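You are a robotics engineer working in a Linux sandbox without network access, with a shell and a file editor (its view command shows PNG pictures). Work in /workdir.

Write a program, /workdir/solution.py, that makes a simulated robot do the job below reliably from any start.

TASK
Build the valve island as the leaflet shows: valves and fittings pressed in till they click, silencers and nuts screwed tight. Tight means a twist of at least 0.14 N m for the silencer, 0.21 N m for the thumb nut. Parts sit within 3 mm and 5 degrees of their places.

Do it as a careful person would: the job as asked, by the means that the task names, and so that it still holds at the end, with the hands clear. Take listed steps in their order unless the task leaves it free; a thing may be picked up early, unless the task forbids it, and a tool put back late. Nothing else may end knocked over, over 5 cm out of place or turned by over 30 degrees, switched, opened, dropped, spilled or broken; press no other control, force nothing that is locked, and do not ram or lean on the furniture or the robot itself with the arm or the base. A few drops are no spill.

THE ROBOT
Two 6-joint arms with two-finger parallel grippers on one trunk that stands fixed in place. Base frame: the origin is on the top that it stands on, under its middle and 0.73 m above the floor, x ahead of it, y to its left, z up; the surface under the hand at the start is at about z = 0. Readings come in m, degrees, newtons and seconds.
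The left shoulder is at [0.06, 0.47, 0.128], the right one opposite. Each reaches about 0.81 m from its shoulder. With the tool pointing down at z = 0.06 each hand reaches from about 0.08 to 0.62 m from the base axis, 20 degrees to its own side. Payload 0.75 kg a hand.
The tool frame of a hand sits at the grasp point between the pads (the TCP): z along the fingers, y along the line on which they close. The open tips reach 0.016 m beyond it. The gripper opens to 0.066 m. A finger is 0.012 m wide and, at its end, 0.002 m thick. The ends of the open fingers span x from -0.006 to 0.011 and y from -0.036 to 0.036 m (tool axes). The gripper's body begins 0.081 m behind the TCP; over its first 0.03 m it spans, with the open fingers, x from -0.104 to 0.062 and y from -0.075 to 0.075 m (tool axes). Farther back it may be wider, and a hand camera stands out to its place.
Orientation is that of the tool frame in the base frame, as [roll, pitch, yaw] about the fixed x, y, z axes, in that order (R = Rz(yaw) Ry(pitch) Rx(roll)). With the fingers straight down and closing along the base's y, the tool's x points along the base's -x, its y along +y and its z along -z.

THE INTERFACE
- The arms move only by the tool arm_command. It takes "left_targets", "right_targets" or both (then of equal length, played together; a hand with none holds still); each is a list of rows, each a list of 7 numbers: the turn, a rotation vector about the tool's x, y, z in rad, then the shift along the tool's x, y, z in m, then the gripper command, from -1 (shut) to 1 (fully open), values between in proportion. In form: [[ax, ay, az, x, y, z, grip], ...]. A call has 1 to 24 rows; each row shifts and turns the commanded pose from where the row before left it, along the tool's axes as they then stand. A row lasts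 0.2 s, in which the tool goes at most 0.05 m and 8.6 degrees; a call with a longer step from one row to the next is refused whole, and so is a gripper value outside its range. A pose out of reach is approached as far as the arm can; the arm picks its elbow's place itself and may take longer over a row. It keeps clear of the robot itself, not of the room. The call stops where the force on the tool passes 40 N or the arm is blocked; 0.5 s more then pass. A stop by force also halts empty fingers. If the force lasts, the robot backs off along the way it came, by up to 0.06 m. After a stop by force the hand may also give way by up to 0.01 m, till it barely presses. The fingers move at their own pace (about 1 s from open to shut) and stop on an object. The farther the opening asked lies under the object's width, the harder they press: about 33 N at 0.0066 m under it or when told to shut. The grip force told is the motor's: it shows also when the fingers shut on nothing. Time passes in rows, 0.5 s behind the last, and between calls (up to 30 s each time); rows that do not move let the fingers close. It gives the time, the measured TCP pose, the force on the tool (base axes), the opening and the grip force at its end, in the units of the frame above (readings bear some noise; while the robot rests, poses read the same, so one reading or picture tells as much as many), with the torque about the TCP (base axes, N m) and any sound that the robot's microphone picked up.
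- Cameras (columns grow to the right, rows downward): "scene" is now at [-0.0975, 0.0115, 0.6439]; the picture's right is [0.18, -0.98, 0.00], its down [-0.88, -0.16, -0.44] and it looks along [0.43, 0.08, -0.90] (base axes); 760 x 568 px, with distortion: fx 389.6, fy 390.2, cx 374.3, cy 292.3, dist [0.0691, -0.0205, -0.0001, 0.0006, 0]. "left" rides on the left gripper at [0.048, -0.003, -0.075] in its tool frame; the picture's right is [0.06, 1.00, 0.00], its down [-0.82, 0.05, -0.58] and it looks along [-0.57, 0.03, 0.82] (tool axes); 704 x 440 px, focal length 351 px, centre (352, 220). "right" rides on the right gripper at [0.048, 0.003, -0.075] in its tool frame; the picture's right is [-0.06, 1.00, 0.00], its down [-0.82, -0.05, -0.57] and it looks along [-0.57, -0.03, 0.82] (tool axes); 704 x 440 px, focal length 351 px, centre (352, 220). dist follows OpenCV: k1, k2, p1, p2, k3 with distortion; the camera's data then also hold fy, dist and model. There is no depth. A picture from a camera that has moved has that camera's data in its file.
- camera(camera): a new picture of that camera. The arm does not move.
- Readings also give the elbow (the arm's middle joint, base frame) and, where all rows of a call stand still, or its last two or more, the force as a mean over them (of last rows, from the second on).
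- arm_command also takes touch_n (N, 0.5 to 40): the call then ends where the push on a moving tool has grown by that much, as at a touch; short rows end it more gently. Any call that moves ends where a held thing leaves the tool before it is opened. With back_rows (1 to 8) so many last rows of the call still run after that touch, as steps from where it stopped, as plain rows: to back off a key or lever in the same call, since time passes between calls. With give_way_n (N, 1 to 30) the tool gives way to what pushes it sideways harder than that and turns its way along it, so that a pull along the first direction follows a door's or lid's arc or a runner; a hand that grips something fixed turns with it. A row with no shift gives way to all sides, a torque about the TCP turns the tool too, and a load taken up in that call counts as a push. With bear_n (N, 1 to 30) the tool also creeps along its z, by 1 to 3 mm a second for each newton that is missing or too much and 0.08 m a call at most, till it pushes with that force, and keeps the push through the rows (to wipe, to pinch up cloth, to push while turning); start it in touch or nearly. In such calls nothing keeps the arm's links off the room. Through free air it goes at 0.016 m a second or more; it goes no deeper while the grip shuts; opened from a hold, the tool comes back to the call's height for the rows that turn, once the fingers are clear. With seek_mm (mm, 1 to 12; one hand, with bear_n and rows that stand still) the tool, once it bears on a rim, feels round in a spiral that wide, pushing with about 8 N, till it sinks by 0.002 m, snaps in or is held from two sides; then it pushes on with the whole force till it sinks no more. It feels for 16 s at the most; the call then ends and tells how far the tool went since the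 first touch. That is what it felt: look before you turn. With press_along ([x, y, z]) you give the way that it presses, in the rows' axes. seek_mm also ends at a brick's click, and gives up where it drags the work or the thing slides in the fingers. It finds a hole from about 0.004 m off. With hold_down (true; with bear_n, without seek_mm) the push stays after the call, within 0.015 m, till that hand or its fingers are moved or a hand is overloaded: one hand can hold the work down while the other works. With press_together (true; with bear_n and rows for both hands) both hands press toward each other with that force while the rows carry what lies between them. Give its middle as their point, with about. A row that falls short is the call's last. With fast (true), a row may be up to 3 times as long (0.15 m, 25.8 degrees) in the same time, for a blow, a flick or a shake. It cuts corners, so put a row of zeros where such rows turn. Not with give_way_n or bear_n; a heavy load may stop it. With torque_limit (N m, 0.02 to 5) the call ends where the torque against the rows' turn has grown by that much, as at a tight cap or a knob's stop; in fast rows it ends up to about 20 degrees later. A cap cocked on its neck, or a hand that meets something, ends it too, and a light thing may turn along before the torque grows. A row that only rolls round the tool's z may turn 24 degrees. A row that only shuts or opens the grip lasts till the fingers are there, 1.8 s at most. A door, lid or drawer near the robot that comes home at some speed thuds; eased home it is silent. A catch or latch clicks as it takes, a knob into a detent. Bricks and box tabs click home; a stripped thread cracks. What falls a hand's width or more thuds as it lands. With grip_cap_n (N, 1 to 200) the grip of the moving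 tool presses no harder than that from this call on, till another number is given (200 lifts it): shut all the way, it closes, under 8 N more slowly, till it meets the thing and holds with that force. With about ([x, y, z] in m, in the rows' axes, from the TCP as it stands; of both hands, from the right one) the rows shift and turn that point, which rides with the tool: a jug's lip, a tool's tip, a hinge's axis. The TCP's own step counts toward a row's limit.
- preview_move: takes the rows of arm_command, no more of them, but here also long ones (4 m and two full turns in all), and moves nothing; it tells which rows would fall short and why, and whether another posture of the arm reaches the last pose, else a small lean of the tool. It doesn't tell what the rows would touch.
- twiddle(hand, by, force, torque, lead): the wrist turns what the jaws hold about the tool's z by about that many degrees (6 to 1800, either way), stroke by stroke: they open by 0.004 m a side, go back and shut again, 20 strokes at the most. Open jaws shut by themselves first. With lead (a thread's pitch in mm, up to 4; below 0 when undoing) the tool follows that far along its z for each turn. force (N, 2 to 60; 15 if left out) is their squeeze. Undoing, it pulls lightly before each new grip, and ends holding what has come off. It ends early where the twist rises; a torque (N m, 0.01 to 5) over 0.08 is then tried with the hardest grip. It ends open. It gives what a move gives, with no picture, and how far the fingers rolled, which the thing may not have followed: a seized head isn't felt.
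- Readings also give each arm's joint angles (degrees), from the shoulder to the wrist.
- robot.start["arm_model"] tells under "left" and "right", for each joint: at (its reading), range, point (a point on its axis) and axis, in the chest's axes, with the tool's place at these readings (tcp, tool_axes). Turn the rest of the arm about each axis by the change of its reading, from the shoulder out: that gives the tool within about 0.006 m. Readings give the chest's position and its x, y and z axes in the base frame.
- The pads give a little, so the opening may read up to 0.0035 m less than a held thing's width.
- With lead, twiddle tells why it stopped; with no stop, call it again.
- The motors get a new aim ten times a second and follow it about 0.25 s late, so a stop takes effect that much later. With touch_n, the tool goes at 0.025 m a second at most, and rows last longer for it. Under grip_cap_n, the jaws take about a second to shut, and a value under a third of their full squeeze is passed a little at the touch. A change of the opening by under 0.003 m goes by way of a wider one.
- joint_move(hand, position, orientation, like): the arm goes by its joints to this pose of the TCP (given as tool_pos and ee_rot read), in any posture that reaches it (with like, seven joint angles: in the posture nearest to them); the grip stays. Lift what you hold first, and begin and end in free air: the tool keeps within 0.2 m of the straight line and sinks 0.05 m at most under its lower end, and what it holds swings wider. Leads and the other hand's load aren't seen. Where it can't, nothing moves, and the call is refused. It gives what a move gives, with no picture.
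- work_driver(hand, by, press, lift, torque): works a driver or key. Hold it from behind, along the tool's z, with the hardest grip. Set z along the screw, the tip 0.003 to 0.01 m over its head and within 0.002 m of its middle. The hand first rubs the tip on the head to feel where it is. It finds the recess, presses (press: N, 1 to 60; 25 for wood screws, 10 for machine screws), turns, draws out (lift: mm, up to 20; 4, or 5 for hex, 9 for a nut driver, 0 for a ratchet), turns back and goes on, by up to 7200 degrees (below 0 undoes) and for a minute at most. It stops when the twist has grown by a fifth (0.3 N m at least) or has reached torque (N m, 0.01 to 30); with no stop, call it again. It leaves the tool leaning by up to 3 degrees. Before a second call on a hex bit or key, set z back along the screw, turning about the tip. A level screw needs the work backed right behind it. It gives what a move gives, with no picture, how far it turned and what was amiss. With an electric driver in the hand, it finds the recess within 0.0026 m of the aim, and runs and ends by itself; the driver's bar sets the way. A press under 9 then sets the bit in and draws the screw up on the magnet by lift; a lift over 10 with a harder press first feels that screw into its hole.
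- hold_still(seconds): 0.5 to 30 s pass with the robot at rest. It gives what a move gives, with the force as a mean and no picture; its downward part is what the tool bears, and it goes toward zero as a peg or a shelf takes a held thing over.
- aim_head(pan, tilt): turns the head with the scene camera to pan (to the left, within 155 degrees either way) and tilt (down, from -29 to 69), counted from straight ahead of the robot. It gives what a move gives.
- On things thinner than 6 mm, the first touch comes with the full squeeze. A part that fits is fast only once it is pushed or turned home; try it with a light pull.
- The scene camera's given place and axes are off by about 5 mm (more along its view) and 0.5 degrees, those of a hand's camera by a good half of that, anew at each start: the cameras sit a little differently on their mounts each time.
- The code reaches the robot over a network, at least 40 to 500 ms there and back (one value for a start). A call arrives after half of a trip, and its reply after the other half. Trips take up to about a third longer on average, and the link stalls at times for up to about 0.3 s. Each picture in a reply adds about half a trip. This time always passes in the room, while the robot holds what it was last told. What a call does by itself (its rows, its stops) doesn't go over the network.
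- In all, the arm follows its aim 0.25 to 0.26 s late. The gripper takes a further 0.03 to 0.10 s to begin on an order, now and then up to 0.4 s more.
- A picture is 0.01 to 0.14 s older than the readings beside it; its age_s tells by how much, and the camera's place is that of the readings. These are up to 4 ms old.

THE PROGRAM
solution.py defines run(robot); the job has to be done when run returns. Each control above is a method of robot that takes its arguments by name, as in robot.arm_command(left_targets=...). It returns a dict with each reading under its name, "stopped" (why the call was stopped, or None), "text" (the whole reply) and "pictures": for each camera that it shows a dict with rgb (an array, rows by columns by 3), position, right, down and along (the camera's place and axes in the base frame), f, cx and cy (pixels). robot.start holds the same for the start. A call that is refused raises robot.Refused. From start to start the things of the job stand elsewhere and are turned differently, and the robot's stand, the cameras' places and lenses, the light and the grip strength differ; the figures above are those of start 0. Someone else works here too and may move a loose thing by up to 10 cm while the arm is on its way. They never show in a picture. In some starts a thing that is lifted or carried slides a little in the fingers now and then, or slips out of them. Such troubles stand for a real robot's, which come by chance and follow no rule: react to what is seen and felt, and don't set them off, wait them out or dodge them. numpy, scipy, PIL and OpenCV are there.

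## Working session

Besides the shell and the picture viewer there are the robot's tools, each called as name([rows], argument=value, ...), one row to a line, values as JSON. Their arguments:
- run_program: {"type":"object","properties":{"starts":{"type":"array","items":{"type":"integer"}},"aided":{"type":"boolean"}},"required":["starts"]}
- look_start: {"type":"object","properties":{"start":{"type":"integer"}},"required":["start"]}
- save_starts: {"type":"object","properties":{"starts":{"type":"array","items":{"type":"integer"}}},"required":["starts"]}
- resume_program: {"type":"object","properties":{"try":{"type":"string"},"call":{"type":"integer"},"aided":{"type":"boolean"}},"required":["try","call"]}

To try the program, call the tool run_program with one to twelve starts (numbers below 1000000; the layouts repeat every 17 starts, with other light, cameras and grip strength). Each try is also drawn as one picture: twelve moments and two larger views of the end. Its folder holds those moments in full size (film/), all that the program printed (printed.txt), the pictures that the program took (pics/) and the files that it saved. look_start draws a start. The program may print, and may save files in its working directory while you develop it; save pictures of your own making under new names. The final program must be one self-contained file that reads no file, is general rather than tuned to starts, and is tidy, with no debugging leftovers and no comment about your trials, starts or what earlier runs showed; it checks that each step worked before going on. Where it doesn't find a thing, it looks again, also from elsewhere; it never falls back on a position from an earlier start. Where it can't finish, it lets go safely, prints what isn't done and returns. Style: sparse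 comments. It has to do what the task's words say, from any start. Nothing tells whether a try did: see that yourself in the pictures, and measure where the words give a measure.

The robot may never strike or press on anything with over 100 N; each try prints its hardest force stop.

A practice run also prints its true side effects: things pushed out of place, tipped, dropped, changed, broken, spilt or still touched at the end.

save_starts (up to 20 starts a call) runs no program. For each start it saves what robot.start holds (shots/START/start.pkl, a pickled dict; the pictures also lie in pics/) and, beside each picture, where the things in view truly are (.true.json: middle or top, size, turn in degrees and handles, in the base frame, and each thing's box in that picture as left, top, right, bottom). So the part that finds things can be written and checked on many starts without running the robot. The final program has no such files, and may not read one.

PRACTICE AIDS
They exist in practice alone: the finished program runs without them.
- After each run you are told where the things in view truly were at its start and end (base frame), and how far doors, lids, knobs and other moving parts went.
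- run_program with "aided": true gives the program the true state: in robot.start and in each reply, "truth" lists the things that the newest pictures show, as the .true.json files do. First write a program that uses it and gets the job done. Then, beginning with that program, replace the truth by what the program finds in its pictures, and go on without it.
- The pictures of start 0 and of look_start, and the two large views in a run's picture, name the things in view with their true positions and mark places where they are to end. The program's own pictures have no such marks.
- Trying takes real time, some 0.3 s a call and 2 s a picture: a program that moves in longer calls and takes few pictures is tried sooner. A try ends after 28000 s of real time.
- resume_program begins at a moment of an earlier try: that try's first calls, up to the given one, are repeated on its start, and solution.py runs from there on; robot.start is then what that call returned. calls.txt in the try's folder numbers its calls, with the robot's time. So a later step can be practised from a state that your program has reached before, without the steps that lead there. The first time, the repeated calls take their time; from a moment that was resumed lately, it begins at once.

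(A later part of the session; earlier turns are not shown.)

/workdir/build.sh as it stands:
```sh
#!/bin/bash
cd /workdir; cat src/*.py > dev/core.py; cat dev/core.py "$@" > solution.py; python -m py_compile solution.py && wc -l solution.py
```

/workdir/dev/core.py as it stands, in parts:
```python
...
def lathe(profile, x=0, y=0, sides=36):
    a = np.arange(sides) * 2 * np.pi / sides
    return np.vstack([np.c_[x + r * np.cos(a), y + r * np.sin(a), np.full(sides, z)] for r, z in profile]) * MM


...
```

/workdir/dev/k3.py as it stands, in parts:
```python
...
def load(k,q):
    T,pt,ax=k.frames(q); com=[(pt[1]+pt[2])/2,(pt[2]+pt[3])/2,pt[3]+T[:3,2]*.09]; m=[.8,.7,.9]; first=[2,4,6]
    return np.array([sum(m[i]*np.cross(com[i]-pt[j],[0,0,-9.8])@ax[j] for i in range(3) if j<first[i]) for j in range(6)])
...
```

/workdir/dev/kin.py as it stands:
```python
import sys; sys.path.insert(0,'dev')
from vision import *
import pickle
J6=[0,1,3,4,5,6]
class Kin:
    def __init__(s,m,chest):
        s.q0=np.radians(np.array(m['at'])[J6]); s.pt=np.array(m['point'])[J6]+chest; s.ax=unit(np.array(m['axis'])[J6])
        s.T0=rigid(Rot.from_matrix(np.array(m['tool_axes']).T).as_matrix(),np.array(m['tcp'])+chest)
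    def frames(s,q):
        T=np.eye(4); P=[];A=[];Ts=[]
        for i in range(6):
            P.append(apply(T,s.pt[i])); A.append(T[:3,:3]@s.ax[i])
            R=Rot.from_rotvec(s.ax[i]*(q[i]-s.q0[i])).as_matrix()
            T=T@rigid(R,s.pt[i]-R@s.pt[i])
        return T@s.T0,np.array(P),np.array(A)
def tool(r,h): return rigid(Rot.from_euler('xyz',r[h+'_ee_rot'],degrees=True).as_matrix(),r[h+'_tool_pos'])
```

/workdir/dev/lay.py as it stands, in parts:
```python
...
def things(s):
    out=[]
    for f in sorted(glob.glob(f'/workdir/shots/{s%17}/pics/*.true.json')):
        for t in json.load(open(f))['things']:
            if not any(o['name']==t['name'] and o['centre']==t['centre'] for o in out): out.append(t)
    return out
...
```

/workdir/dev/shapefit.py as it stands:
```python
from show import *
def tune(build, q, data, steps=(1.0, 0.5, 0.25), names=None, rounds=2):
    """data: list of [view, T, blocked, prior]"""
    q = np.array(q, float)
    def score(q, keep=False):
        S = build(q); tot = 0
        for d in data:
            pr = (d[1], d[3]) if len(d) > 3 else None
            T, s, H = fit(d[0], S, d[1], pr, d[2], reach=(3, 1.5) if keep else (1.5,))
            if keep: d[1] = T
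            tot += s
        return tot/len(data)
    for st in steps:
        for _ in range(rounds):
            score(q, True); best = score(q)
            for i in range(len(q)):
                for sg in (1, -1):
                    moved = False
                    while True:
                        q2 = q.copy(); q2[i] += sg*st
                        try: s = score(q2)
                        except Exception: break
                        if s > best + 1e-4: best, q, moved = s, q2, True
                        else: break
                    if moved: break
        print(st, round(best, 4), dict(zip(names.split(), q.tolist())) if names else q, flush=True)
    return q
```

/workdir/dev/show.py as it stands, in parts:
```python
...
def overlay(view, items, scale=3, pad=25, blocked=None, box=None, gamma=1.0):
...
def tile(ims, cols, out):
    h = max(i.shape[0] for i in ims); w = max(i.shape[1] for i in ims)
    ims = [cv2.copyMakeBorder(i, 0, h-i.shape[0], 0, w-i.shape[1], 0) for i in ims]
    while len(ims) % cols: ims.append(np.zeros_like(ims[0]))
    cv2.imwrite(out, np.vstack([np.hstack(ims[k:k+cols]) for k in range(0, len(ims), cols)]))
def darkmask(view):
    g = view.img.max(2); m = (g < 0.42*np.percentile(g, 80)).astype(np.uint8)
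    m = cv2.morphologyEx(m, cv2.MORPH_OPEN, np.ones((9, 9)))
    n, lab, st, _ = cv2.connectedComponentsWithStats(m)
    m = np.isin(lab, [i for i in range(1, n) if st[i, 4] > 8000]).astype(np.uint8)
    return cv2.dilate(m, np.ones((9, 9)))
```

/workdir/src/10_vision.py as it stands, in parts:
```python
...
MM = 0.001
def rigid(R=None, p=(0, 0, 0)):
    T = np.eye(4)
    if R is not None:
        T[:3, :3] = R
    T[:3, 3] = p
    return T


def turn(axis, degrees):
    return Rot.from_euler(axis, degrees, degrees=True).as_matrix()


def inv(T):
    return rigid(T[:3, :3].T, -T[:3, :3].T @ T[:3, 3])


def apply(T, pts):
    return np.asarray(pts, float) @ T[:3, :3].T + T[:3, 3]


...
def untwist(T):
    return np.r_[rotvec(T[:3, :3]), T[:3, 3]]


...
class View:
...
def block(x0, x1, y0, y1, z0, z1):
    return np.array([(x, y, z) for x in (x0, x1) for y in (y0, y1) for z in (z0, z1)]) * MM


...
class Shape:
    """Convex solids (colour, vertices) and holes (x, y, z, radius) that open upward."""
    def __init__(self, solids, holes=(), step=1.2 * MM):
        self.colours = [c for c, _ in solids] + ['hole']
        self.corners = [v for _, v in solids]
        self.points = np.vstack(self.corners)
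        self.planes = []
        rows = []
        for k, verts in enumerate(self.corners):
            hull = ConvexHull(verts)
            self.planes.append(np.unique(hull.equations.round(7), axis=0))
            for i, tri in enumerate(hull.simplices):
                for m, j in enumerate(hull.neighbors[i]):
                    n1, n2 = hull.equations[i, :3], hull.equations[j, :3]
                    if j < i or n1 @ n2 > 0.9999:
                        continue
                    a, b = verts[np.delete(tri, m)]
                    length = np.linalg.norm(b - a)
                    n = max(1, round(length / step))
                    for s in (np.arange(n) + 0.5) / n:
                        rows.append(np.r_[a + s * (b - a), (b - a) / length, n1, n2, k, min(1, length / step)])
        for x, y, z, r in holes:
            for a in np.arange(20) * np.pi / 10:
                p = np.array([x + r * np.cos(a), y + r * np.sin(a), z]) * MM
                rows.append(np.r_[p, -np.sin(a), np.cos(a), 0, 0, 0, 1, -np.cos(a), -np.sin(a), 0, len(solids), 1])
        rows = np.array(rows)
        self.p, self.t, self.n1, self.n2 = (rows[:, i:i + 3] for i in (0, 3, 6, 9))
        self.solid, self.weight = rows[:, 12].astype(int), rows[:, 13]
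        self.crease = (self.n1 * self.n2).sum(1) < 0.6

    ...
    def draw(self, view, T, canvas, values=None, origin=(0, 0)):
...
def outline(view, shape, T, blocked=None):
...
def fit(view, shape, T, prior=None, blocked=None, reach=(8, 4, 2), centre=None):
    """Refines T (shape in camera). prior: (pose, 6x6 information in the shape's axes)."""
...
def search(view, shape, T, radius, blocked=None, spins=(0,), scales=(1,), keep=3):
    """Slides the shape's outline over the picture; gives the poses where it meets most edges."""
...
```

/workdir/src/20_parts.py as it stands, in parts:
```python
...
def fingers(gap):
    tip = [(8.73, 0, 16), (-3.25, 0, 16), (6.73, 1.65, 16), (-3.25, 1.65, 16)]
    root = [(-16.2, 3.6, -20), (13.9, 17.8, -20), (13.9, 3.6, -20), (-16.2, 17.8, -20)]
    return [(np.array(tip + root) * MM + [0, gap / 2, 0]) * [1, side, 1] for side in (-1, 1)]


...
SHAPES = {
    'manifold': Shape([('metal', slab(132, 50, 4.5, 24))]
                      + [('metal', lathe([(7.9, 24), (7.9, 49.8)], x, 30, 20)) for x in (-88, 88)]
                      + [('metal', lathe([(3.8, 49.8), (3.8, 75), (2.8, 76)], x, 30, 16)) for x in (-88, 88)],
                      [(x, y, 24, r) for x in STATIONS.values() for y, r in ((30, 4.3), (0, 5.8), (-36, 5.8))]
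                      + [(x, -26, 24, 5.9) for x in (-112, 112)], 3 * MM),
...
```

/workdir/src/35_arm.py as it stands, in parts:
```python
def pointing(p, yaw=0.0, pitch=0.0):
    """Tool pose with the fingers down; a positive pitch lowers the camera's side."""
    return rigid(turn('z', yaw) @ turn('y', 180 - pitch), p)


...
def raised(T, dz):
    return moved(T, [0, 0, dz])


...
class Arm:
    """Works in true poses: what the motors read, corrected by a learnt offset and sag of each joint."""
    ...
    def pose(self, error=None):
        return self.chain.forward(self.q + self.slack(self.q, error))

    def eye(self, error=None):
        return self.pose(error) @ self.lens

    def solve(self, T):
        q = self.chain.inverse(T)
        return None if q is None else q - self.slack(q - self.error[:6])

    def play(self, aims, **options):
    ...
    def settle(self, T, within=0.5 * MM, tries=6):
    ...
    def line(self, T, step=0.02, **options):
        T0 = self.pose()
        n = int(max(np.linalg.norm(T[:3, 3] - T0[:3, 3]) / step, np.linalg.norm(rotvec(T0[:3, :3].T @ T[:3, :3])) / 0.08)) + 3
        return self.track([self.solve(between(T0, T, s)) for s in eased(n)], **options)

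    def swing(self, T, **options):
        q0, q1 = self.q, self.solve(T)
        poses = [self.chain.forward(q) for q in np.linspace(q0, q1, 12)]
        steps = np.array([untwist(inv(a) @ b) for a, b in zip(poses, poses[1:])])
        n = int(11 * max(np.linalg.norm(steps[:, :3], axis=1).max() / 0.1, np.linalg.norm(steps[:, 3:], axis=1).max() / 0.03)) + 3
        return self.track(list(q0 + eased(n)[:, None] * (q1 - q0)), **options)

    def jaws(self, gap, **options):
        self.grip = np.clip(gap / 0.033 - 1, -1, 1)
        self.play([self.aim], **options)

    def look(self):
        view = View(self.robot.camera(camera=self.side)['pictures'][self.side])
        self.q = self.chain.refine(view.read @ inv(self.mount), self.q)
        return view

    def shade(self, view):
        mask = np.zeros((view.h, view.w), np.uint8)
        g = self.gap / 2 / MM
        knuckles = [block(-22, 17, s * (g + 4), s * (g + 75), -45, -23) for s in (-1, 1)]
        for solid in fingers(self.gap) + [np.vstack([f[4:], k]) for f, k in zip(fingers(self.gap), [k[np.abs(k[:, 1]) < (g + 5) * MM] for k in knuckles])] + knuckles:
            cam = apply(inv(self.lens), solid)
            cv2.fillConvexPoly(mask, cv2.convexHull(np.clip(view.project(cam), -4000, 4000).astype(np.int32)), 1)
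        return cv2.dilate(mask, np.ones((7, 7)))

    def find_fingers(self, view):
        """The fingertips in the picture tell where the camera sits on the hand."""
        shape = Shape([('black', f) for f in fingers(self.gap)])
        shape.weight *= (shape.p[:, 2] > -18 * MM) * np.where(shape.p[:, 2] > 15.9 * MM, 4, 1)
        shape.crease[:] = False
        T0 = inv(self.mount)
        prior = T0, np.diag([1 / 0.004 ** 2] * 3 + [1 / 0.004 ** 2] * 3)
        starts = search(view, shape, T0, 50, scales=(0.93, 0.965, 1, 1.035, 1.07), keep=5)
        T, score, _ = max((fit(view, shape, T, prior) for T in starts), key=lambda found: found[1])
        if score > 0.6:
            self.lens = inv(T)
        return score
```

View /workdir/v/a.png

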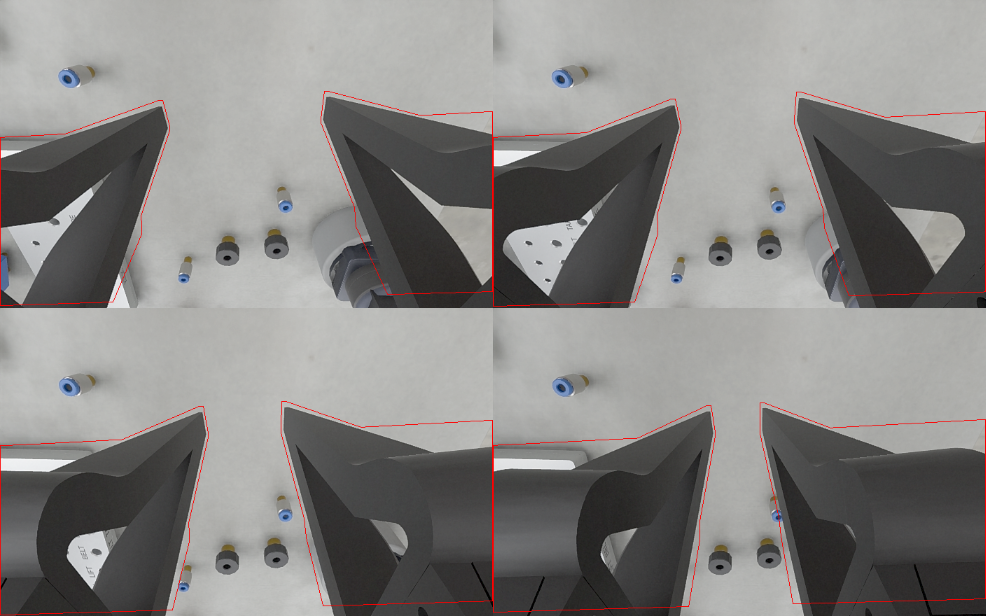

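```bash
cd /workdir; python - <<'E'
s=open('src/35_arm.py').read()
a=s.index("        g = self.gap / 2 / MM\n"); b=s.index("            cam = apply(inv(self.lens), solid)")
s=s[:a]+"""        g = self.gap / 2 / MM
        knuckles = [block(-24, 15, s * (g + 7), s * (g + 75), -55, -25) for s in (-1, 1)]
        for solid in knuckles + [np.vstack([f, 1.6 * f[4:] - 0.6 * f[[1, 2, 0, 3]]]) for f in fingers(self.gap)]:
"""+s[b:]
s=s.replace("if score > 0.6:","if score > 0.5:")
open('src/35_arm.py','w').write(s)
E
cat > src/40_world.py <<'E'


class Thing:
    def __init__(self, kind, T):
        self.kind, self.T, self.shape = kind, T, SHAPES[kind]
        self.slot = None


def slid(T, d):
    return rigid(turn('z', np.degrees(d[2])) @ T[:3, :3], T[:3, 3] + [d[0], d[1], 0])


def joined(parts):
    solids = [(c, apply(T, v)) for shape, T in parts for c, v in zip(shape.colours, shape.corners)]
    holes = [(*(apply(T, np.array(h[:3]) * MM) / MM), h[3]) for shape, T in parts for h in shape.holes]
    return Shape(solids, holes, 2 * MM)


class Tracker:
    """One Kalman filter over the cameras' errors and the places of things on the table."""
    FLOOR = np.diag([0.004] * 3 + [0.6 * MM] * 3) ** 2

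    def __init__(self):
        self.P = np.zeros((0, 0))
        self.members = []

    def add(self, member, doubt):
        if member not in self.members:
            member.slot = len(self.P) + np.arange(len(doubt))
            self.P = np.pad(self.P, (0, len(doubt)))
            self.members.append(member)
        self.P[member.slot, :] = self.P[:, member.slot] = 0
        self.loosen(member, doubt)

    def loosen(self, member, doubt):
        self.P[member.slot, member.slot] += np.square(doubt)

    def expect(self, camera, thing, d):
        return inv(camera.eye(camera.error + d[:-3])) @ slid(thing.T, d[-3:])

    def slope(self, camera, thing, d):
        T = self.expect(camera, thing, d)
        return T, np.array([untwist(inv(T) @ self.expect(camera, thing, d + e)) for e in 1e-4 * np.eye(len(d))]).T / 1e-4

    def prior(self, camera, thing):
        idx = np.r_[camera.slot, thing.slot]
        T, J = self.slope(camera, thing, np.zeros(len(idx)))
        return T, np.linalg.inv(J @ self.P[np.ix_(idx, idx)] @ J.T + self.FLOOR)

    def update(self, camera, thing, T, H):
        idx = np.r_[camera.slot, thing.slot]
        gained = H - self.prior(camera, thing)[1]
        step = np.zeros(len(self.P))
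        for _ in range(3):
            now, J = self.slope(camera, thing, step[idx])
            PJ = self.P[:, idx] @ J.T
            info = np.linalg.inv(J @ PJ[idx] + self.FLOOR)
            step = PJ @ info @ (untwist(inv(now) @ T) + J @ step[idx])
        self.P = self.P - PJ @ (info - info @ np.linalg.inv(info + gained) @ info) @ PJ.T
        self.P = (self.P + self.P.T) / 2
        for member in self.members:
            if isinstance(member, Thing):
                member.T = slid(member.T, step[member.slot])
            else:
                member.error = member.error + step[member.slot]


def locate(view, shape, prior, blocked):
    """The best fit within what the prior allows: pose, score and information."""
    T0, info = prior
    spread = np.sqrt(np.linalg.eigvalsh(np.linalg.inv(info)[3:, 3:])[-1])
    distance = np.linalg.norm(apply(T0, shape.points.mean(0)))
    radius = np.clip(3 * spread / distance * view.f[0], 8, 130)
    spin = np.degrees(np.sqrt(np.linalg.inv(info)[2, 2])) if np.ptp(shape.points[:, :2], axis=0).max() > 0.04 else 0
    spins = np.arange(-min(spin // 1.2, 4), min(spin // 1.2, 4) + 1) * 2.5
    scales = (0.92, 0.96, 1, 1.04, 1.08) if radius > 40 else (1,)
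    best = T0, 0.0, info
    for T in [T0] + search(view, shape, T0, radius, blocked, spins, scales, 5 if radius > 20 else 2):
        T, score, H = fit(view, shape, T, prior, blocked, (6, 3, 2))
        miss = untwist(inv(T0) @ T)
        score -= 0.004 * miss @ info @ miss
        if score > best[1]:
            best = T, score, H
    return best
E
sed -i 's/        self.corners = \[v for _, v in solids\]/        self.corners = [v for _, v in solids]\n        self.holes = holes/' src/10_vision.py
cat > dev/exp.py <<'E'
import pickle, os
np.set_printoptions(precision=2, suppress=True, linewidth=200)
OUT = open('out.txt', 'w')
def say(*a): print(*a, file=OUT, flush=True)
def fmt(T): x = untwist(T); return np.r_[np.degrees(x[:3]), x[3:] * 1e3]
NAMES = {'kick valve': 'kick', 'lift valve': 'lift', 'belt valve': 'belt', 'tape valve': 'tape', 'tube fitting': 'fitting', 'thumb nut': 'nut', 'clamp rail': 'rail'}
N = [0]
def dump(view, items, blocked=None, tag=''):
    im = np.ascontiguousarray(view.rgb[..., ::-1]); im = cv2.resize(im, None, fx=2, fy=2, interpolation=cv2.INTER_CUBIC)
    for s, T in items:
        for u, v in outline(view, s, T, blocked)[1]: cv2.circle(im, (int(u * 2 + 1), int(v * 2 + 1)), 1, (255, 0, 255), -1)
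    N[0] += 1; cv2.imwrite('d%03d_%s.jpg' % (N[0], tag), im)
class Ex:
    def __init__(s, robot):
        s.robot = robot; s.tr = Tracker(); s.arms = {h: Arm(robot, h) for h in ('left', 'right')}
        for h, a in s.arms.items():
            a.find_fingers(View(robot.start['pictures'][h])); s.tr.add(a, a.DOUBT)
        for h, sg in (('left', 1), ('right', -1)): s.arms[h].swing(pointing([.3, sg * .55, .2]))
        robot.aim_head(pan=0, tilt=62)
        s.things = []
        for t in s.truth():
            k = NAMES.get(t['name'], t['name'])
            if k in SHAPES and t['tilt'] < 10:
                th = Thing(k, rigid(turn('z', t['yaw']), [*t['centre'][:2], 0])); s.things.append(th); s.tr.add(th, [.002, .002, .02])
        s.man = s.get('manifold'); s.parts = [(SHAPES['manifold'], np.eye(4))]
    def truth(s): return s.robot.camera(camera='scene')['truth']
    def get(s, k, near=(.3, 0)): return min([t for t in s.things if t.kind == k], key=lambda t: np.linalg.norm(t.T[:2, 3] - near))
    def see(s, a, th, view=None, blocked=None, tag='see'):
        view = view or a.look(); b = a.shade(view) if blocked is None else blocked
        s.tr.loosen(a, a.DOUBT * .03)
        pr = s.tr.prior(a, th); T, sc, H = locate(view, th.shape, pr, b)
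        say(tag, th.kind, round(sc, 2), fmt(inv(pr[0]) @ T)); dump(view, [(th.shape, T)], b, tag)
        if sc > .3: s.tr.update(a, th, T, H)
        return a.eye() @ T
    def go(s, a, T, z=.16):
        P = a.pose()
        if P[2, 3] < z - .01: a.line(raised(P, z - P[2, 3]))
        a.swing(raised(T, max(0, z - T[2, 3])))
        if T[2, 3] < z: a.line(T)
    def calibrate(s, a):
        sg = 1 if a.side == 'left' else -1
        for yaw, pitch, z in ((-45, 20, .19), (-110, 10, .16), (0, -20, .16)):
            s.go(a, pointing(s.man.T[:3, 3] + [-.02, sg * .05, z], sg * yaw, pitch)); s.see(a, s.man, tag='cal')
            say('err', np.degrees(a.error))
    def held(s, a, th, view, G):
        b = a.shade(view); T0 = inv(a.lens) @ G
        cov = np.diag([.012, .04, .012, .0015, .0006, .0015]) ** 2
        A = np.zeros((6, 6)); R = G[:3, :3].T; A[:3, :3] = A[3:, 3:] = R; c = inv(G)[:3, 3] + R @ [0, 0, .01]; A[3:, :3] = np.cross(c, R.T).T
        T, sc, H = locate(view, th.shape, (T0, np.linalg.inv(A @ cov @ A.T)), b)
        say('held', round(sc, 2), fmt(a.lens @ T @ inv(G)), 'gap', a.gap); dump(view, [(th.shape, T)], b, 'held')
        return a.lens @ T, cv2.dilate(th.shape.draw(view, T, b.copy()), np.ones((5, 5)))
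    def pick(s, a, th, g, width):
        a.jaws(min(.066, width + .024))
        s.go(a, raised(th.T @ g, .06)); W = s.see(a, th)
        a.line(raised(W @ g, .025)); W = s.see(a, th)
        a.line(W @ g, .006); say('at', fmt(inv(W @ g) @ a.pose())); ok = a.settle(W @ g, .7 * MM); say('settled', ok, fmt(inv(W @ g) @ a.pose()))
        W = s.see(a, th); G = inv(a.pose()) @ W; G[1, 3] -= apply(G, g[:3, 3])[1]
        a.jaws(0); say(a.reply['text'])
        a.line(raised(a.pose(), .03), .01)
        return s.held(a, th, a.look(), G)[0]
    def hover(s, a, th, G, seat, heights=(.05, .017), off=(0, 0, 0)):
        S = rigid(None, np.array(seat) * MM + off)
        s.go(a, raised(s.man.T @ S @ inv(G), heights[0]))
        for h in heights[1:] + (None,):
            view = a.look(); G, b = s.held(a, th, view, G); M = s.see(a, s.man, view, b, 'man')
            P = a.pose() @ G; D = inv(M @ S) @ P
            if th.kind in ('fitting', 'silencer', 'nut'): S = S @ rigid(turn('z', np.degrees(np.arctan2(D[1, 0], D[0, 0]))))
            say('rel', fmt(inv(M @ S) @ P)); goal = M @ S @ inv(G)
            if h: a.line(raised(goal, h), .008); say('at', fmt(inv(M @ S) @ a.pose() @ G)); a.settle(raised(goal, h))
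        s.rel = lambda: fmt(inv(M @ S) @ a.pose() @ G)
        return goal, G
    def add(s, th, seat):
        s.parts.append((th.shape, rigid(None, np.array(seat) * MM))); s.man.shape = joined(s.parts); s.things.remove(th); s.tr.loosen(s.man, [.001, .001, .005])
    def true(s, name):
        T = s.truth(); m = [t for t in T if t['name'] == 'manifold']
        say('truth', [(t['centre'], t['yaw'], t['tilt']) for t in m])
        if m:
            M = inv(rigid(turn('z', m[0]['yaw']), [*m[0]['centre'][:2], 0]))
            for t in T:
                p = apply(M, t['centre'])
                if abs(p[0]) < .14 and abs(p[1]) < .06 and t['name'] != 'manifold': say('   ', t['name'], p * 1e3, t['yaw'], t['tilt'], t['foot_top_z'], {k: v for k, v in t.items() if k not in ('name', 'centre', 'size', 'yaw', 'tilt', 'foot_top_z', 'box')})
def grasp(th, z, yaw, pitch=0, y=0):
    """world yaw"""
    return pointing([0, y * MM, z * MM], yaw - np.degrees(np.arctan2(th.T[1, 0], th.T[0, 0])), pitch)
E
cat > dev/e1.py <<'E'
def run(robot):
    x = Ex(robot); a = x.arms['left']; x.calibrate(a)
    for kind, seat in (('kick', (-48, 12, 13)), ('lift', (-16, 12, 13))):
        th = x.get(kind); g = pointing([0, .010, .043], 90 + (0 if th.T[0, 1] > -.3 else 180), 0)
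        G = x.pick(a, th, g, .022)
        goal, G = x.hover(a, th, G, seat)
        for h in (12, 9, 6, 3, 0, -3, -6, -9, -12):
            a.play([a.aim + s * (a.solve(raised(goal, h * MM)) - a.solve(raised(goal, (h + 3 + 2 * (h == 12)) * MM))) for s in (.33, .66, 1)])
            say(h, x.rel(), a.force, a.reply['stopped'], 'click' in a.reply['text'])
        a.play([a.aim] * 5, bear_n=20); say(x.rel(), a.reply['text'])
        x.held(a, th, a.look(), G)
        a.jaws(.028); say(a.reply['text']); a.line(raised(a.pose(), .05), .01); x.add(th, seat); x.see(a, x.man); x.true(kind)
    x.go(a, pointing([.3, .5, .2])); x.true('')
E
./build.sh dev/exp.py dev/e1.py
```

```text
679 solution.py
```

run_program(starts=[15], aided=true)

```text
start 15: the program ran to its end; ended at 158 s after 100 calls; force stops 0; side effects: none; picture: runs/009_start15/film.png
truly, at the start (base frame, m): manifold middle [0.323, 0.105, 0.038], turned -95.0 degrees; clamp rail middle [0.036, 0.257, 0.015], turned -8.0 degrees; kick valve middle [0.221, 0.182, 0.03], turned -178.0 degrees; lift valve middle [0.203, 0.402, 0.03], turned -41.0 degrees; belt valve middle [0.458, 0.197, 0.03], turned 124.0 degrees; tape valve middle [0.437, 0.096, 0.03], turned 117.0 degrees; tube fitting middle [0.466, -0.294, 0.016], turned 64.0 degrees; tube fitting middle [0.193, 0.093, 0.016], turned 150.0 degrees; tube fitting middle [0.266, -0.145, 0.016], turned -15.0 degrees; tube fitting middle [0.34, -0.309, 0.016], turned 108.0 degrees; silencer middle [0.308, -0.147, 0.026], turned -46.0 degrees; silencer middle [0.462, -0.118, 0.026], turned 107.0 degrees; thumb nut middle [0.206, -0.053, 0.014], turned 13.0 degrees; thumb nut middle [0.534, -0.129, 0.014], turned -29.0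 degrees; fittings rack middle [0.39, -0.19, 0.01], turned -90.0 degrees; leaflet middle [0.62, 0.155, 0.133], turned -91.0 degrees
truly, at the end (base frame, m): manifold middle [0.323, 0.105, 0.038], turned -95.0 degrees; clamp rail middle [0.036, 0.257, 0.015], turned -8.0 degrees; kick valve middle [0.341, 0.152, 0.043], turned -95.0 degrees; lift valve middle [0.34, 0.119, 0.045], turned -95.0 degrees; belt valve middle [0.458, 0.197, 0.03], turned 124.0 degrees; tape valve middle [0.437, 0.096, 0.03], turned 117.0 degrees; tube fitting middle [0.466, -0.294, 0.016], turned 64.0 degrees; tube fitting middle [0.193, 0.093, 0.016], turned 150.0 degrees; tube fitting middle [0.266, -0.145, 0.016], turned -15.0 degrees; tube fitting middle [0.34, -0.309, 0.016], turned 108.0 degrees; silencer middle [0.308, -0.147, 0.026], turned -46.0 degrees; silencer middle [0.462, -0.118, 0.026], turned 107.0 degrees; thumb nut middle [0.206, -0.053, 0.014], turned 13.0 degrees; thumb nut middle [0.534, -0.129, 0.014], turned -29.0 degrees; valve rack middle [0.39, 0.38, 0.01], turned -90.0 degrees; safety goggles middle [0.65, -0.45, 0.037], turned -78.0 degrees
```

```bash
cd /workdir; cat runs/009_start15/out.txt | cut -c1-700; ls runs/009_start15
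```

```text
cal manifold 0.64 [ 1.31  0.46 -0.72  3.16  4.45  1.22]
err [ 0.76 -0.31  0.37 -1.29  0.43  0.03 -0.07  0.13  0.1 ]
cal manifold 0.66 [-0.17  0.34  0.24 -1.72 -0.34 -0.49]
err [ 0.96 -0.33  0.27 -1.57  0.27  1.   -0.08  0.57  0.42]
cal manifold 0.78 [ 0.2  -0.71  0.28  1.9   1.52 -0.47]
err [ 0.75 -0.31  0.11 -1.35  0.64  0.19 -0.12  0.65 -1.62]
see kick 0.7 [-0.22  0.04  0.37  1.37  2.03 -0.99]
see kick 0.69 [-0.29  0.02 -0.02  0.49  0.06 -0.3 ]
at [ 0.1  -0.13 -0.23  0.62 -0.38  0.38]
settled True [-0.2  -0.02 -0.22 -0.44 -0.21 -0.29]
see kick 0.68 [-0.14  0.13  0.01  0.21  0.08 -0.02]
time: 46.0
left_tool_pos: [0.2196, 0.167, 0.0406]
left_ee_rot: [178.8, -0.5, 91.1]
left_wrist_force: [0.7, -2.7, -0.2]
left_mean force: [1.66, -3.58, -0.46]
left_torque: [-0.13, -0.03, 0.05]
left_finger_gap: 0.0213
left_grip_force: 32.8
left_joint angles: [63.0, 7.8, 0.0, 118.3, -1.6, 53.8, -25.0]
left_elbow: [0.105, 0.381, 0.4171]
right_tool_pos: [0.2966, -0.5497, 0.1965]
right_ee_rot: [179.0, 0.2, 179.9]
right_wrist_force: [2.5, -0.7, 0.6]
right_mean force: [1.85, -0.38, 0.14]
right_torque: [0.02, 0.02, -0.03]
right_finger_gap: 0.0659
right_grip_force: 0.0
right_joint angles: [-19.4, -20.2, 0.0, 116.7, 1.0, 83.7, -19.5]
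right_elbow: [0.0151, -0.4539, 0.4298]
left joints allow a turn about the tool's z of: [150.0, -200.0]
chest position: [0.0001, 0.0, 0.1279]
chest axes: [[1.0, 0.0, 0.0], [0.0, 1.0, 0.0], [0.0, 0.0, 1.0]]
head pan, tilt: [0.0, 62.1]
held 0.61 [-0.26  0.12 -0.09 -0.37 -0.22 -0.84] gap 0.0211
held 0.6 [-0.27  0.17  0.04 -0.17  0.11  0.11] gap 0.0211
man manifold 0.63 [ 0.06 -0.1   0.1   0.17  1.29  0.38]
rel [ 0.02  0.37 -0.03 -1.86 -0.73 49.12]
at [-0.1  -0.01 -0.02  1.24  0.16 16.63]
held 0.66 [-0.15  0.03  0.17 -0.02 -0.02  0.06] gap 0.0211
man manifold 0.62 [ 0.01  0.19 -0.02 -0.25  0.25 -0.3 ]
rel [-0.27  0.07 -0.28 -0.99 -1.37 16.89]
12 [ 0.26 -0.38 -0.25  0.44  0.79 15.77] [ 3.4 -2.7 -0.5] None False
9 [ 0.46 -0.48 -0.23  0.53  0.66 13.93] [ 3.1 -2.3  0.8] None False
6 [ 0.67 -0.67 -0.23  0.94  1.06 12.49] [ 2.2 -2.   1.4] None False
3 [ 0.87 -0.87 -0.23  1.91  2.1  12.35] [ 0.6 -0.6  1.2] None False
0 [ 0.87 -0.67 -0.21  0.48  1.7   9.35] [-0.2  1.8  2.8] None False
-3 [ 0.98 -0.67 -0.3   0.35  1.98  7.34] [-0.2  1.7  4.3] None False
-6 [ 0.98 -0.66 -0.2   0.53  2.32  5.34] [-1.3  3.8  7.8] None False
-9 [ 0.98 -0.66 -0.19  0.34  2.21  4.65] [-2.7  2.5 10.8] None False
-12 [ 1.09 -0.76 -0.19  0.31  2.29  3.13] [-2.9  3.2 12.3] None False
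[ 1.4  -1.05 -0.07  0.68  3.09 -0.72] time: 81.9
left_tool_pos: [0.3513, 0.1475, 0.0537]
left_ee_rot: [-179.0, 2.9, 174.4]
left_wrist_force: [-3.9, 4.6, 23.0]
left_mean force: [-2.87, 4.67, 17.83]
left_torque: [0.6, 0.45, 0.01]
left_finger_gap: 0.0211
left_grip_force: 33.4
left_joint angles: [48.5, 19.9, 0.0, 97.2, -1.4, 60.2, 43.4]
left_elbow: [0.1649, 0.3519, 0.39]
right_tool_pos: [0.2962, -0.5498, 0.1967]
right_ee_rot: [179.0, 0.2, 179.9]
right_wrist_force: [0.5, -0.3, 0.7]
right_mean force: [0.43, -0.09, -0.14]
right_torque: [0.02, 0.0, 0.01]
right_finger_gap: 0.0659
right_grip_force: 0.1
right_joint angles: [-19.5, -20.3, 0.0, 116.8, 1.0, 83.7, -19.5]
right_elbow: [0.0139, -0.4539, 0.4301]
left joints allow a turn about the tool's z of: [210.0, -130.0]
chest position: [0.0001, 0.0, 0.1279]
chest axes: [[1.0, 0.0, 0.0003], [0.0, 1.0, 0.0001], [-0.0003, -0.0001, 1.0]]
head pan, tilt: [0.0, 62.1]
heard: snap
held 0.65 [ 0.13  1.37 -0.18 -0.13 -0.01 -0.32] gap 0.0211
time: 84.2
left_tool_pos: [0.3513, 0.1476, 0.0539]
left_ee_rot: [-179.1, 2.9, 174.4]
left_wrist_force: [0.0, 0.6, 0.4]
left_mean force: [0.22, -0.49, 0.32]
left_torque: [0.01, 0.13, 0.03]
left_finger_gap: 0.0281
left_grip_force: 0.0
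left_joint angles: [48.5, 19.9, 0.0, 97.3, -1.4, 60.2, 43.4]
left_elbow: [0.1649, 0.3519, 0.39]
right_tool_pos: [0.2962, -0.5498, 0.1967]
right_ee_rot: [179.0, 0.2, 179.9]
right_wrist_force: [0.1, -0.5, -0.5]
right_mean force: [0.56, -0.26, 0.03]
right_torque: [0.01, 0.0, -0.02]
right_finger_gap: 0.0659
right_grip_force: 0.0
right_joint angles: [-19.5, -20.4, 0.0, 116.8, 1.0, 83.7, -19.5]
right_elbow: [0.0139, -0.4539, 0.4301]
left joints allow a turn about the tool's z of: [210.0, -130.0]
chest position: [0.0001, 0.0, 0.1279]
chest axes: [[1.0, 0.0, 0.0], [0.0, 1.0, 0.0], [0.0, 0.0, 1.0]]
head pan, tilt: [0.0, 62.1]
see manifold 0.6 [-0.18 -0.16 -0.12  0.29  0.35  0.5 ]
truth [([0.323, 0.105, 0.038], -95.0, 0)]
    kick valve [-48.39  13.84  43.  ] -95.0 0 [0.013, 0.072] {}
see lift 0.75 [-0.35 -0.06 -0.48 -1.1  -0.51 -0.33]
see lift 0.63 [ 0.1  -0.16 -0.09 -0.48  0.2  -0.41]
at [ 0.13  0.33 -0.05  0.13 -0.83 -8.14]
settled False [ 0.02 -0.08 -0.17 -0.49 -1.1  -5.24]
see lift 0.63 [-0.13 -0.06  0.02 -0.34 -0.35 -0.17]
time: 110.9
left_tool_pos: [0.2135, 0.4103, 0.0473]
left_ee_rot: [179.8, 1.3, -132.8]
left_wrist_force: [2.8, 0.9, 0.1]
left_mean force: [2.97, 0.12, 0.5]
left_torque: [-0.12, -0.03, -0.05]
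left_finger_gap: 0.0211
left_grip_force: 32.7
left_joint angles: [22.7, -26.2, 0.0, 152.2, -1.5, 53.7, 70.8]
left_elbow: [-0.0129, 0.5011, 0.423]
right_tool_pos: [0.2961, -0.5498, 0.1969]
right_ee_rot: [179.0, 0.3, 179.9]
right_wrist_force: [0.2, -0.7, -0.6]
right_mean force: [0.14, 0.04, -0.35]
right_torque: [0.01, 0.0, -0.04]
right_finger_gap: 0.0659
right_grip_force: 0.1
right_joint angles: [-19.5, -20.4, 0.0, 116.8, 1.0, 83.7, -19.5]
right_elbow: [0.0139, -0.4539, 0.4301]
left joints allow a turn about the tool's z of: [240.0, -100.0]
chest position: [0.0001, 0.0, 0.1279]
chest axes: [[1.0, 0.0, 0.0], [0.0, 1.0, 0.0], [0.0, 0.0, 1.0]]
head pan, tilt: [0.0, 62.1]
held 0.69 [-0.22  0.38 -0.11  0.45  0.02 -0.21] gap 0.0211
held 0.6 [-0.08 -0.02  0.17 -0.02 -0.04 -0.07] gap 0.0211
man manifold 0.6 [-0.11 -0.02 -0.06  0.33  0.4   0.12]
rel [-0.02  0.4  -0.3   0.76  0.91 49.56]
at [-0.2  -0.07 -0.16  1.41 -0.49 17.33]
held 0.58 [-0.13 -1.06 -0.27 -0.12 -0.09  0.89] gap 0.0211
man manifold 0.5 [-0.08  0.13  0.03  0.1  -0.12  0.07]
rel [ 1.16  0.06  0.22 -0.7   0.51 15.83]
12 [ 1.35 -0.26  0.17  1.1   1.84 14.62] [-2.6  4.1 -0.1] None False
9 [ 1.35 -0.25  0.17  1.76  2.33 11.53] [-1.6  2.7  1. ] None False
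6 [ 1.35 -0.25  0.18  2.42  2.91  9.64] [-0.9  2.5  1.7] None False
3 [ 1.45 -0.26 -0.02  2.16  3.28  9.11] [1.6 0.1 9.9] None False
0 [ 1.45 -0.26 -0.02  1.87  3.16  9.01] [-0.2  1.2 12.2] None False
-3 [ 1.55 -0.36 -0.01  1.84  3.34  8.79] [-1.   2.5 14.4] None False
-6 [ 1.76 -0.46 -0.01  1.    3.75  7.44] [-2.3  4.  15. ] None False
-9 [ 1.66 -0.46 -0.01  1.02  3.56  7.27] [-4.   5.6 20.4] None False
-12 [ 1.76 -0.45  0.11  1.27  4.42  2.16] [-3.3  5.3 15.1] None False
[ 1.97 -0.65  0.22  1.55  5.84 -0.28] time: 146.2
left_tool_pos: [0.3527, 0.1137, 0.0609]
left_ee_rot: [-179.5, 2.6, 174.3]
left_wrist_force: [-3.9, 6.0, 22.0]
left_mean force: [-3.35, 6.02, 18.88]
left_torque: [0.45, 0.39, 0.04]
left_finger_gap: 0.0213
left_grip_force: 32.4
left_joint angles: [51.2, 24.2, 0.0, 88.7, -1.6, 65.0, 46.1]
left_elbow: [0.1709, 0.3319, 0.3772]
right_tool_pos: [0.2957, -0.5499, 0.1969]
right_ee_rot: [179.0, 0.3, 179.9]
right_wrist_force: [0.3, -0.2, -0.3]
right_mean force: [0.19, -0.12, -0.14]
right_torque: [-0.02, 0.03, -0.01]
right_finger_gap: 0.0659
right_grip_force: 0.1
right_joint angles: [-19.5, -20.4, 0.0, 116.8, 1.0, 83.7, -19.6]
right_elbow: [0.0139, -0.4539, 0.4301]
left joints allow a turn about the tool's z of: [220.0, -130.0]
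chest position: [0.0001, 0.0, 0.1279]
chest axes: [[1.0, 0.0, 0.0002], [0.0, 1.0, 0.0001], [-0.0002, -0.0001, 1.0]]
head pan, tilt: [0.0, 62.1]
held 0.36 [-0.54 -1.4  -0.05 -3.01 -0.85 -4.09] gap 0.0213
time: 148.8
left_tool_pos: [0.3528, 0.1139, 0.061]
left_ee_rot: [-179.6, 2.6, 174.2]
left_wrist_force: [1.3, -1.4, -0.3]
left_mean force: [0.98, -0.84, 0.16]
left_torque: [0.0, 0.02, 0.01]
left_finger_gap: 0.0281
left_grip_force: 0.1
left_joint angles: [51.2, 24.2, 0.0, 88.7, -1.7, 65.0, 46.1]
left_elbow: [0.1709, 0.3319, 0.3772]
right_tool_pos: [0.2957, -0.5499, 0.1969]
right_ee_rot: [179.0, 0.3, 179.9]
right_wrist_force: [0.1, -0.2, -0.1]
right_mean force: [0.4, 0.02, 0.01]
right_torque: [-0.05, 0.02, -0.03]
right_finger_gap: 0.0659
right_grip_force: 0.1
right_joint angles: [-19.5, -20.4, 0.0, 116.8, 1.0, 83.7, -19.6]
right_elbow: [0.0139, -0.4539, 0.4301]
left joints allow a turn about the tool's z of: [220.0, -130.0]
chest position: [0.0001, 0.0, 0.1279]
chest axes: [[1.0, 0.0, 0.0], [0.0, 1.0, 0.0], [0.0, 0.0, 1.0]]
head pan, tilt: [0.0, 62.1]
see manifold 0.53 [-0.   -0.02 -0.08  0.15  0.35 -0.17]
truth [([0.323, 0.105, 0.038], -95.0, 0)]
    kick valve [-48.39  13.84  43.  ] -95.0 0 [0.013, 0.072] {}
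    lift valve [-15.43  15.72  45.  ] -95.0 5 [0.013, 0.078] {}
truth [([0.323, 0.105, 0.038], -95.0, 0)]
    kick valve [-48.39  13.84  43.  ] -95.0 0 [0.013, 0.072] {}
    lift valve [-15.43  15.72  45.  ] -95.0 5 [0.013, 0.078] {}
calls.txt
d001_cal.jpg
d002_cal.jpg
d003_cal.jpg
d004_see.jpg
d005_see.jpg
d006_see.jpg
d007_held.jpg
d008_held.jpg
d009_man.jpg
d010_held.jpg
d011_man.jpg
d012_held.jpg
d013_see.jpg
d014_see.jpg
d015_see.jpg
d016_see.jpg
d017_held.jpg
d018_held.jpg
d019_man.jpg
d020_held.jpg
d021_man.jpg
d022_held.jpg
d023_see.jpg
film
film.png
out.txt
pics
printed.txt
solution.py
```

```bash
cd /workdir; cat > dev/sheet.py <<'E'
import sys,glob,cv2,numpy as np
d=sys.argv[1]; sc=float(sys.argv[2]); cols=int(sys.argv[3]); ims=[]
for k in sys.argv[4:]:
    crop=None
    if ':' in k: k,c=k.split(':'); crop=[int(v) for v in c.split(',')]
    f=sorted(glob.glob(f'/workdir/runs/{d}*/d{int(k):03d}_*.jpg') if k.isdigit() else glob.glob(f'/workdir/runs/{d}*/{k}'))[0]
    im=cv2.imread(f)
    if crop: im=im[crop[1]:crop[3],crop[0]:crop[2]]
    im=cv2.resize(im,None,fx=sc,fy=sc,interpolation=cv2.INTER_AREA); cv2.putText(im,f.split('/')[-1][:-4],(4,14),0,.5,(0,0,255),1); ims.append(im)
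h=max(i.shape[0] for i in ims); w=max(i.shape[1] for i in ims)
ims=[cv2.copyMakeBorder(i,0,h-i.shape[0],0,w-i.shape[1],0) for i in ims]
while len(ims)%cols: ims.append(ims[0]*0)
cv2.imwrite('/workdir/v/a.png',np.vstack([np.hstack(ims[k:k+cols]) for k in range(0,len(ims),cols)]))
E
python dev/sheet.py 009_start15 .5 2 10 11 13 23
```

```text
(no output)
```

View /workdir/v/a.png

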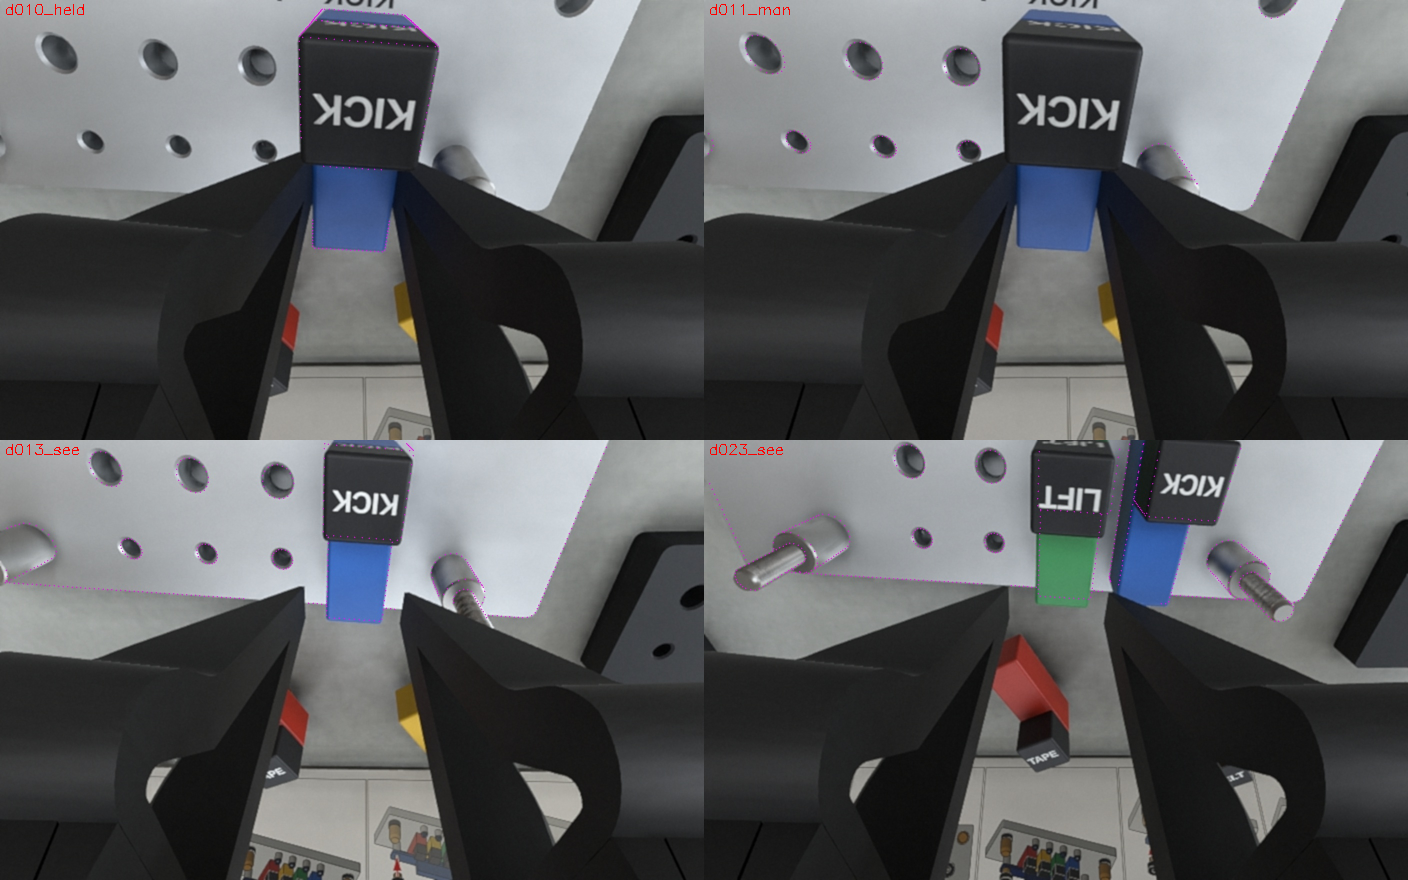

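```bash
cd /workdir; cat > dev/p4.py <<'E'
from kin import *
from shapefit import *
np.set_printoptions(precision=2,suppress=True,linewidth=200)
def valve(q=(11,36.8,-8.6,10.8,30,10.7,4.7,3.3,-12,18,-30,58.8,0)):
    z1,z2,yc,w,l,wc,r1,r2,y1,y2,y0,top,z0=q
    return Shape([('body',block(-w,w,-l,l,z1,z2)),('black',block(-wc,wc,y0,yc,z2,top)),('brass',lathe([(r1,z0),(r1,z1)],0,y1,16)),('brass',lathe([(r2,z0),(r2,z1)],0,y2,16))],step=.7*MM)
L=pickle.load(open('runs/007_start1/log.pkl','rb'))
S=valve(); D=[]; info=np.diag([100.]*3+[1e3]*3)
for i,Ws in ((12,None),(13,None),(14,[rigid(turn('z',73),[.298,.233,0])])):
    Ws=Ws or [rigid(turn('z',9+a)@turn('y',b),[.095,.267,.011])@rigid(None,[0,0,-.0295]) for a in(0,180) for b in(90,-90)]
    v=View(L[i]['pic']); b=darkmask(v)
    T,s,H=max((fit(v,S,T,(T,info),b) for W in Ws for T in search(v,S,inv(v.read)@W,70,b,(-4,0,4),(.92,.96,1,1.04,1.08),4)),key=lambda r:r[1])
    D.append([v,T,b,info]); print(round(s,2),end=' ')
q=tune(valve,valve.__defaults__[0],D,names='z1 z2 yc w l wc r1 r2 y1 y2 y0 top z0',steps=(1,.5,.25))
tile([overlay(d[0],[(valve(q),d[1])],3,pad=6,blocked=d[2])[::-1,::-1] for d in D],3,'v/a.png')
E
python dev/p4.py
```

```text
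0.7 0.67 0.67 1 0.7348 {'z1': 11.0, 'z2': 36.8, 'yc': -8.6, 'w': 10.8, 'l': 30.0, 'wc': 10.7, 'r1': 4.7, 'r2': 1.2999999999999998, 'y1': -14.0, 'y2': 18.0, 'y0': -30.0, 'top': 58.8, 'z0': 0.0}
0.5 0.7425 {'z1': 11.0, 'z2': 36.8, 'yc': -8.6, 'w': 10.8, 'l': 30.0, 'wc': 10.7, 'r1': 4.7, 'r2': 1.2999999999999998, 'y1': -14.5, 'y2': 18.0, 'y0': -30.0, 'top': 58.8, 'z0': 0.0}
0.25 0.7456 {'z1': 11.0, 'z2': 36.8, 'yc': -8.6, 'w': 10.8, 'l': 30.0, 'wc': 10.7, 'r1': 4.7, 'r2': 1.5499999999999998, 'y1': -14.5, 'y2': 18.0, 'y0': -29.75, 'top': 58.8, 'z0': 0.25}
```

View /workdir/v/a.png

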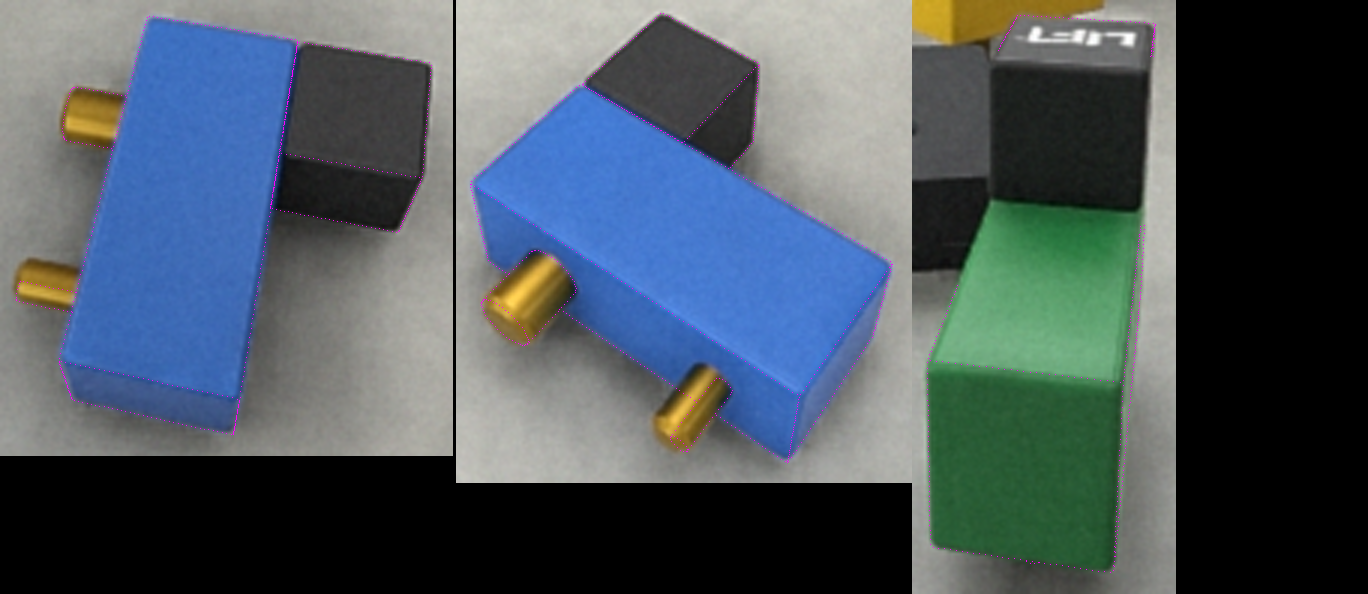

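```bash
cd /workdir; sed -i 's/4.7,3.3,-12,18,-30/4.7,3.3,-15,15,-30/; s/steps=(1,.5,.25)/steps=(.4,.2)/' dev/p4.py; python dev/p4.py; python - <<'E'
import pickle
s=pickle.load(open('shots/15/start.pkl','rb')); print(s['arm_model']['left']['range'],s['arm_model']['right']['range']); print(s.keys())
E
sed -n 44,62p runs/009_start15/calls.txt
```

```text
0.73 0.74 0.7 0.4 0.7468 {'z1': 11.0, 'z2': 36.8, 'yc': -8.6, 'w': 10.8, 'l': 30.0, 'wc': 10.7, 'r1': 4.7, 'r2': 2.9, 'y1': -14.6, 'y2': 15.4, 'y0': -29.6, 'top': 58.8, 'z0': 0.0}
0.2 0.7505 {'z1': 11.0, 'z2': 36.8, 'yc': -8.4, 'w': 10.8, 'l': 30.0, 'wc': 10.5, 'r1': 4.7, 'r2': 2.6999999999999997, 'y1': -14.6, 'y2': 15.200000000000001, 'y0': -29.8, 'top': 58.8, 'z0': -0.2}
[[-175.0, 175.0], [-104.0, 70.0], [0.0, 0.0], [2.0, 178.0], [-175.0, 175.0], [-105.0, 126.0], [-175.0, 175.0]] [[-175.0, 175.0], [-104.0, 70.0], [0.0, 0.0], [2.0, 178.0], [-175.0, 175.0], [-105.0, 126.0], [-175.0, 175.0]]
dict_keys(['stopped', 'text', 'time', 'left_tool_pos', 'left_ee_rot', 'left_wrist_force', 'left_torque', 'left_finger_gap', 'left_grip_force', 'left_joint angles', 'left_elbow', 'right_tool_pos', 'right_ee_rot', 'right_wrist_force', 'right_torque', 'right_finger_gap', 'right_grip_force', 'right_joint angles', 'right_elbow', 'chest position', 'chest axes', 'head pan, tilt', 'pictures', 'arm_model'])
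44 77.7 s arm_command
45 79.0 s arm_command
46 80.3 s arm_command
47 81.9 s arm_command
48 82.1 s camera
49 84.2 s arm_command
50 86.4 s arm_command
51 86.6 s camera
52 87.0 s camera
53 88.1 s arm_command
54 89.9 s arm_command
55 93.4 s arm_command
56 95.1 s arm_command
57 95.2 s camera
58 96.9 s arm_command
59 97.0 s camera
60 99.1 s arm_command
61 100.9 s arm_command
62 102.6 s arm_command
```

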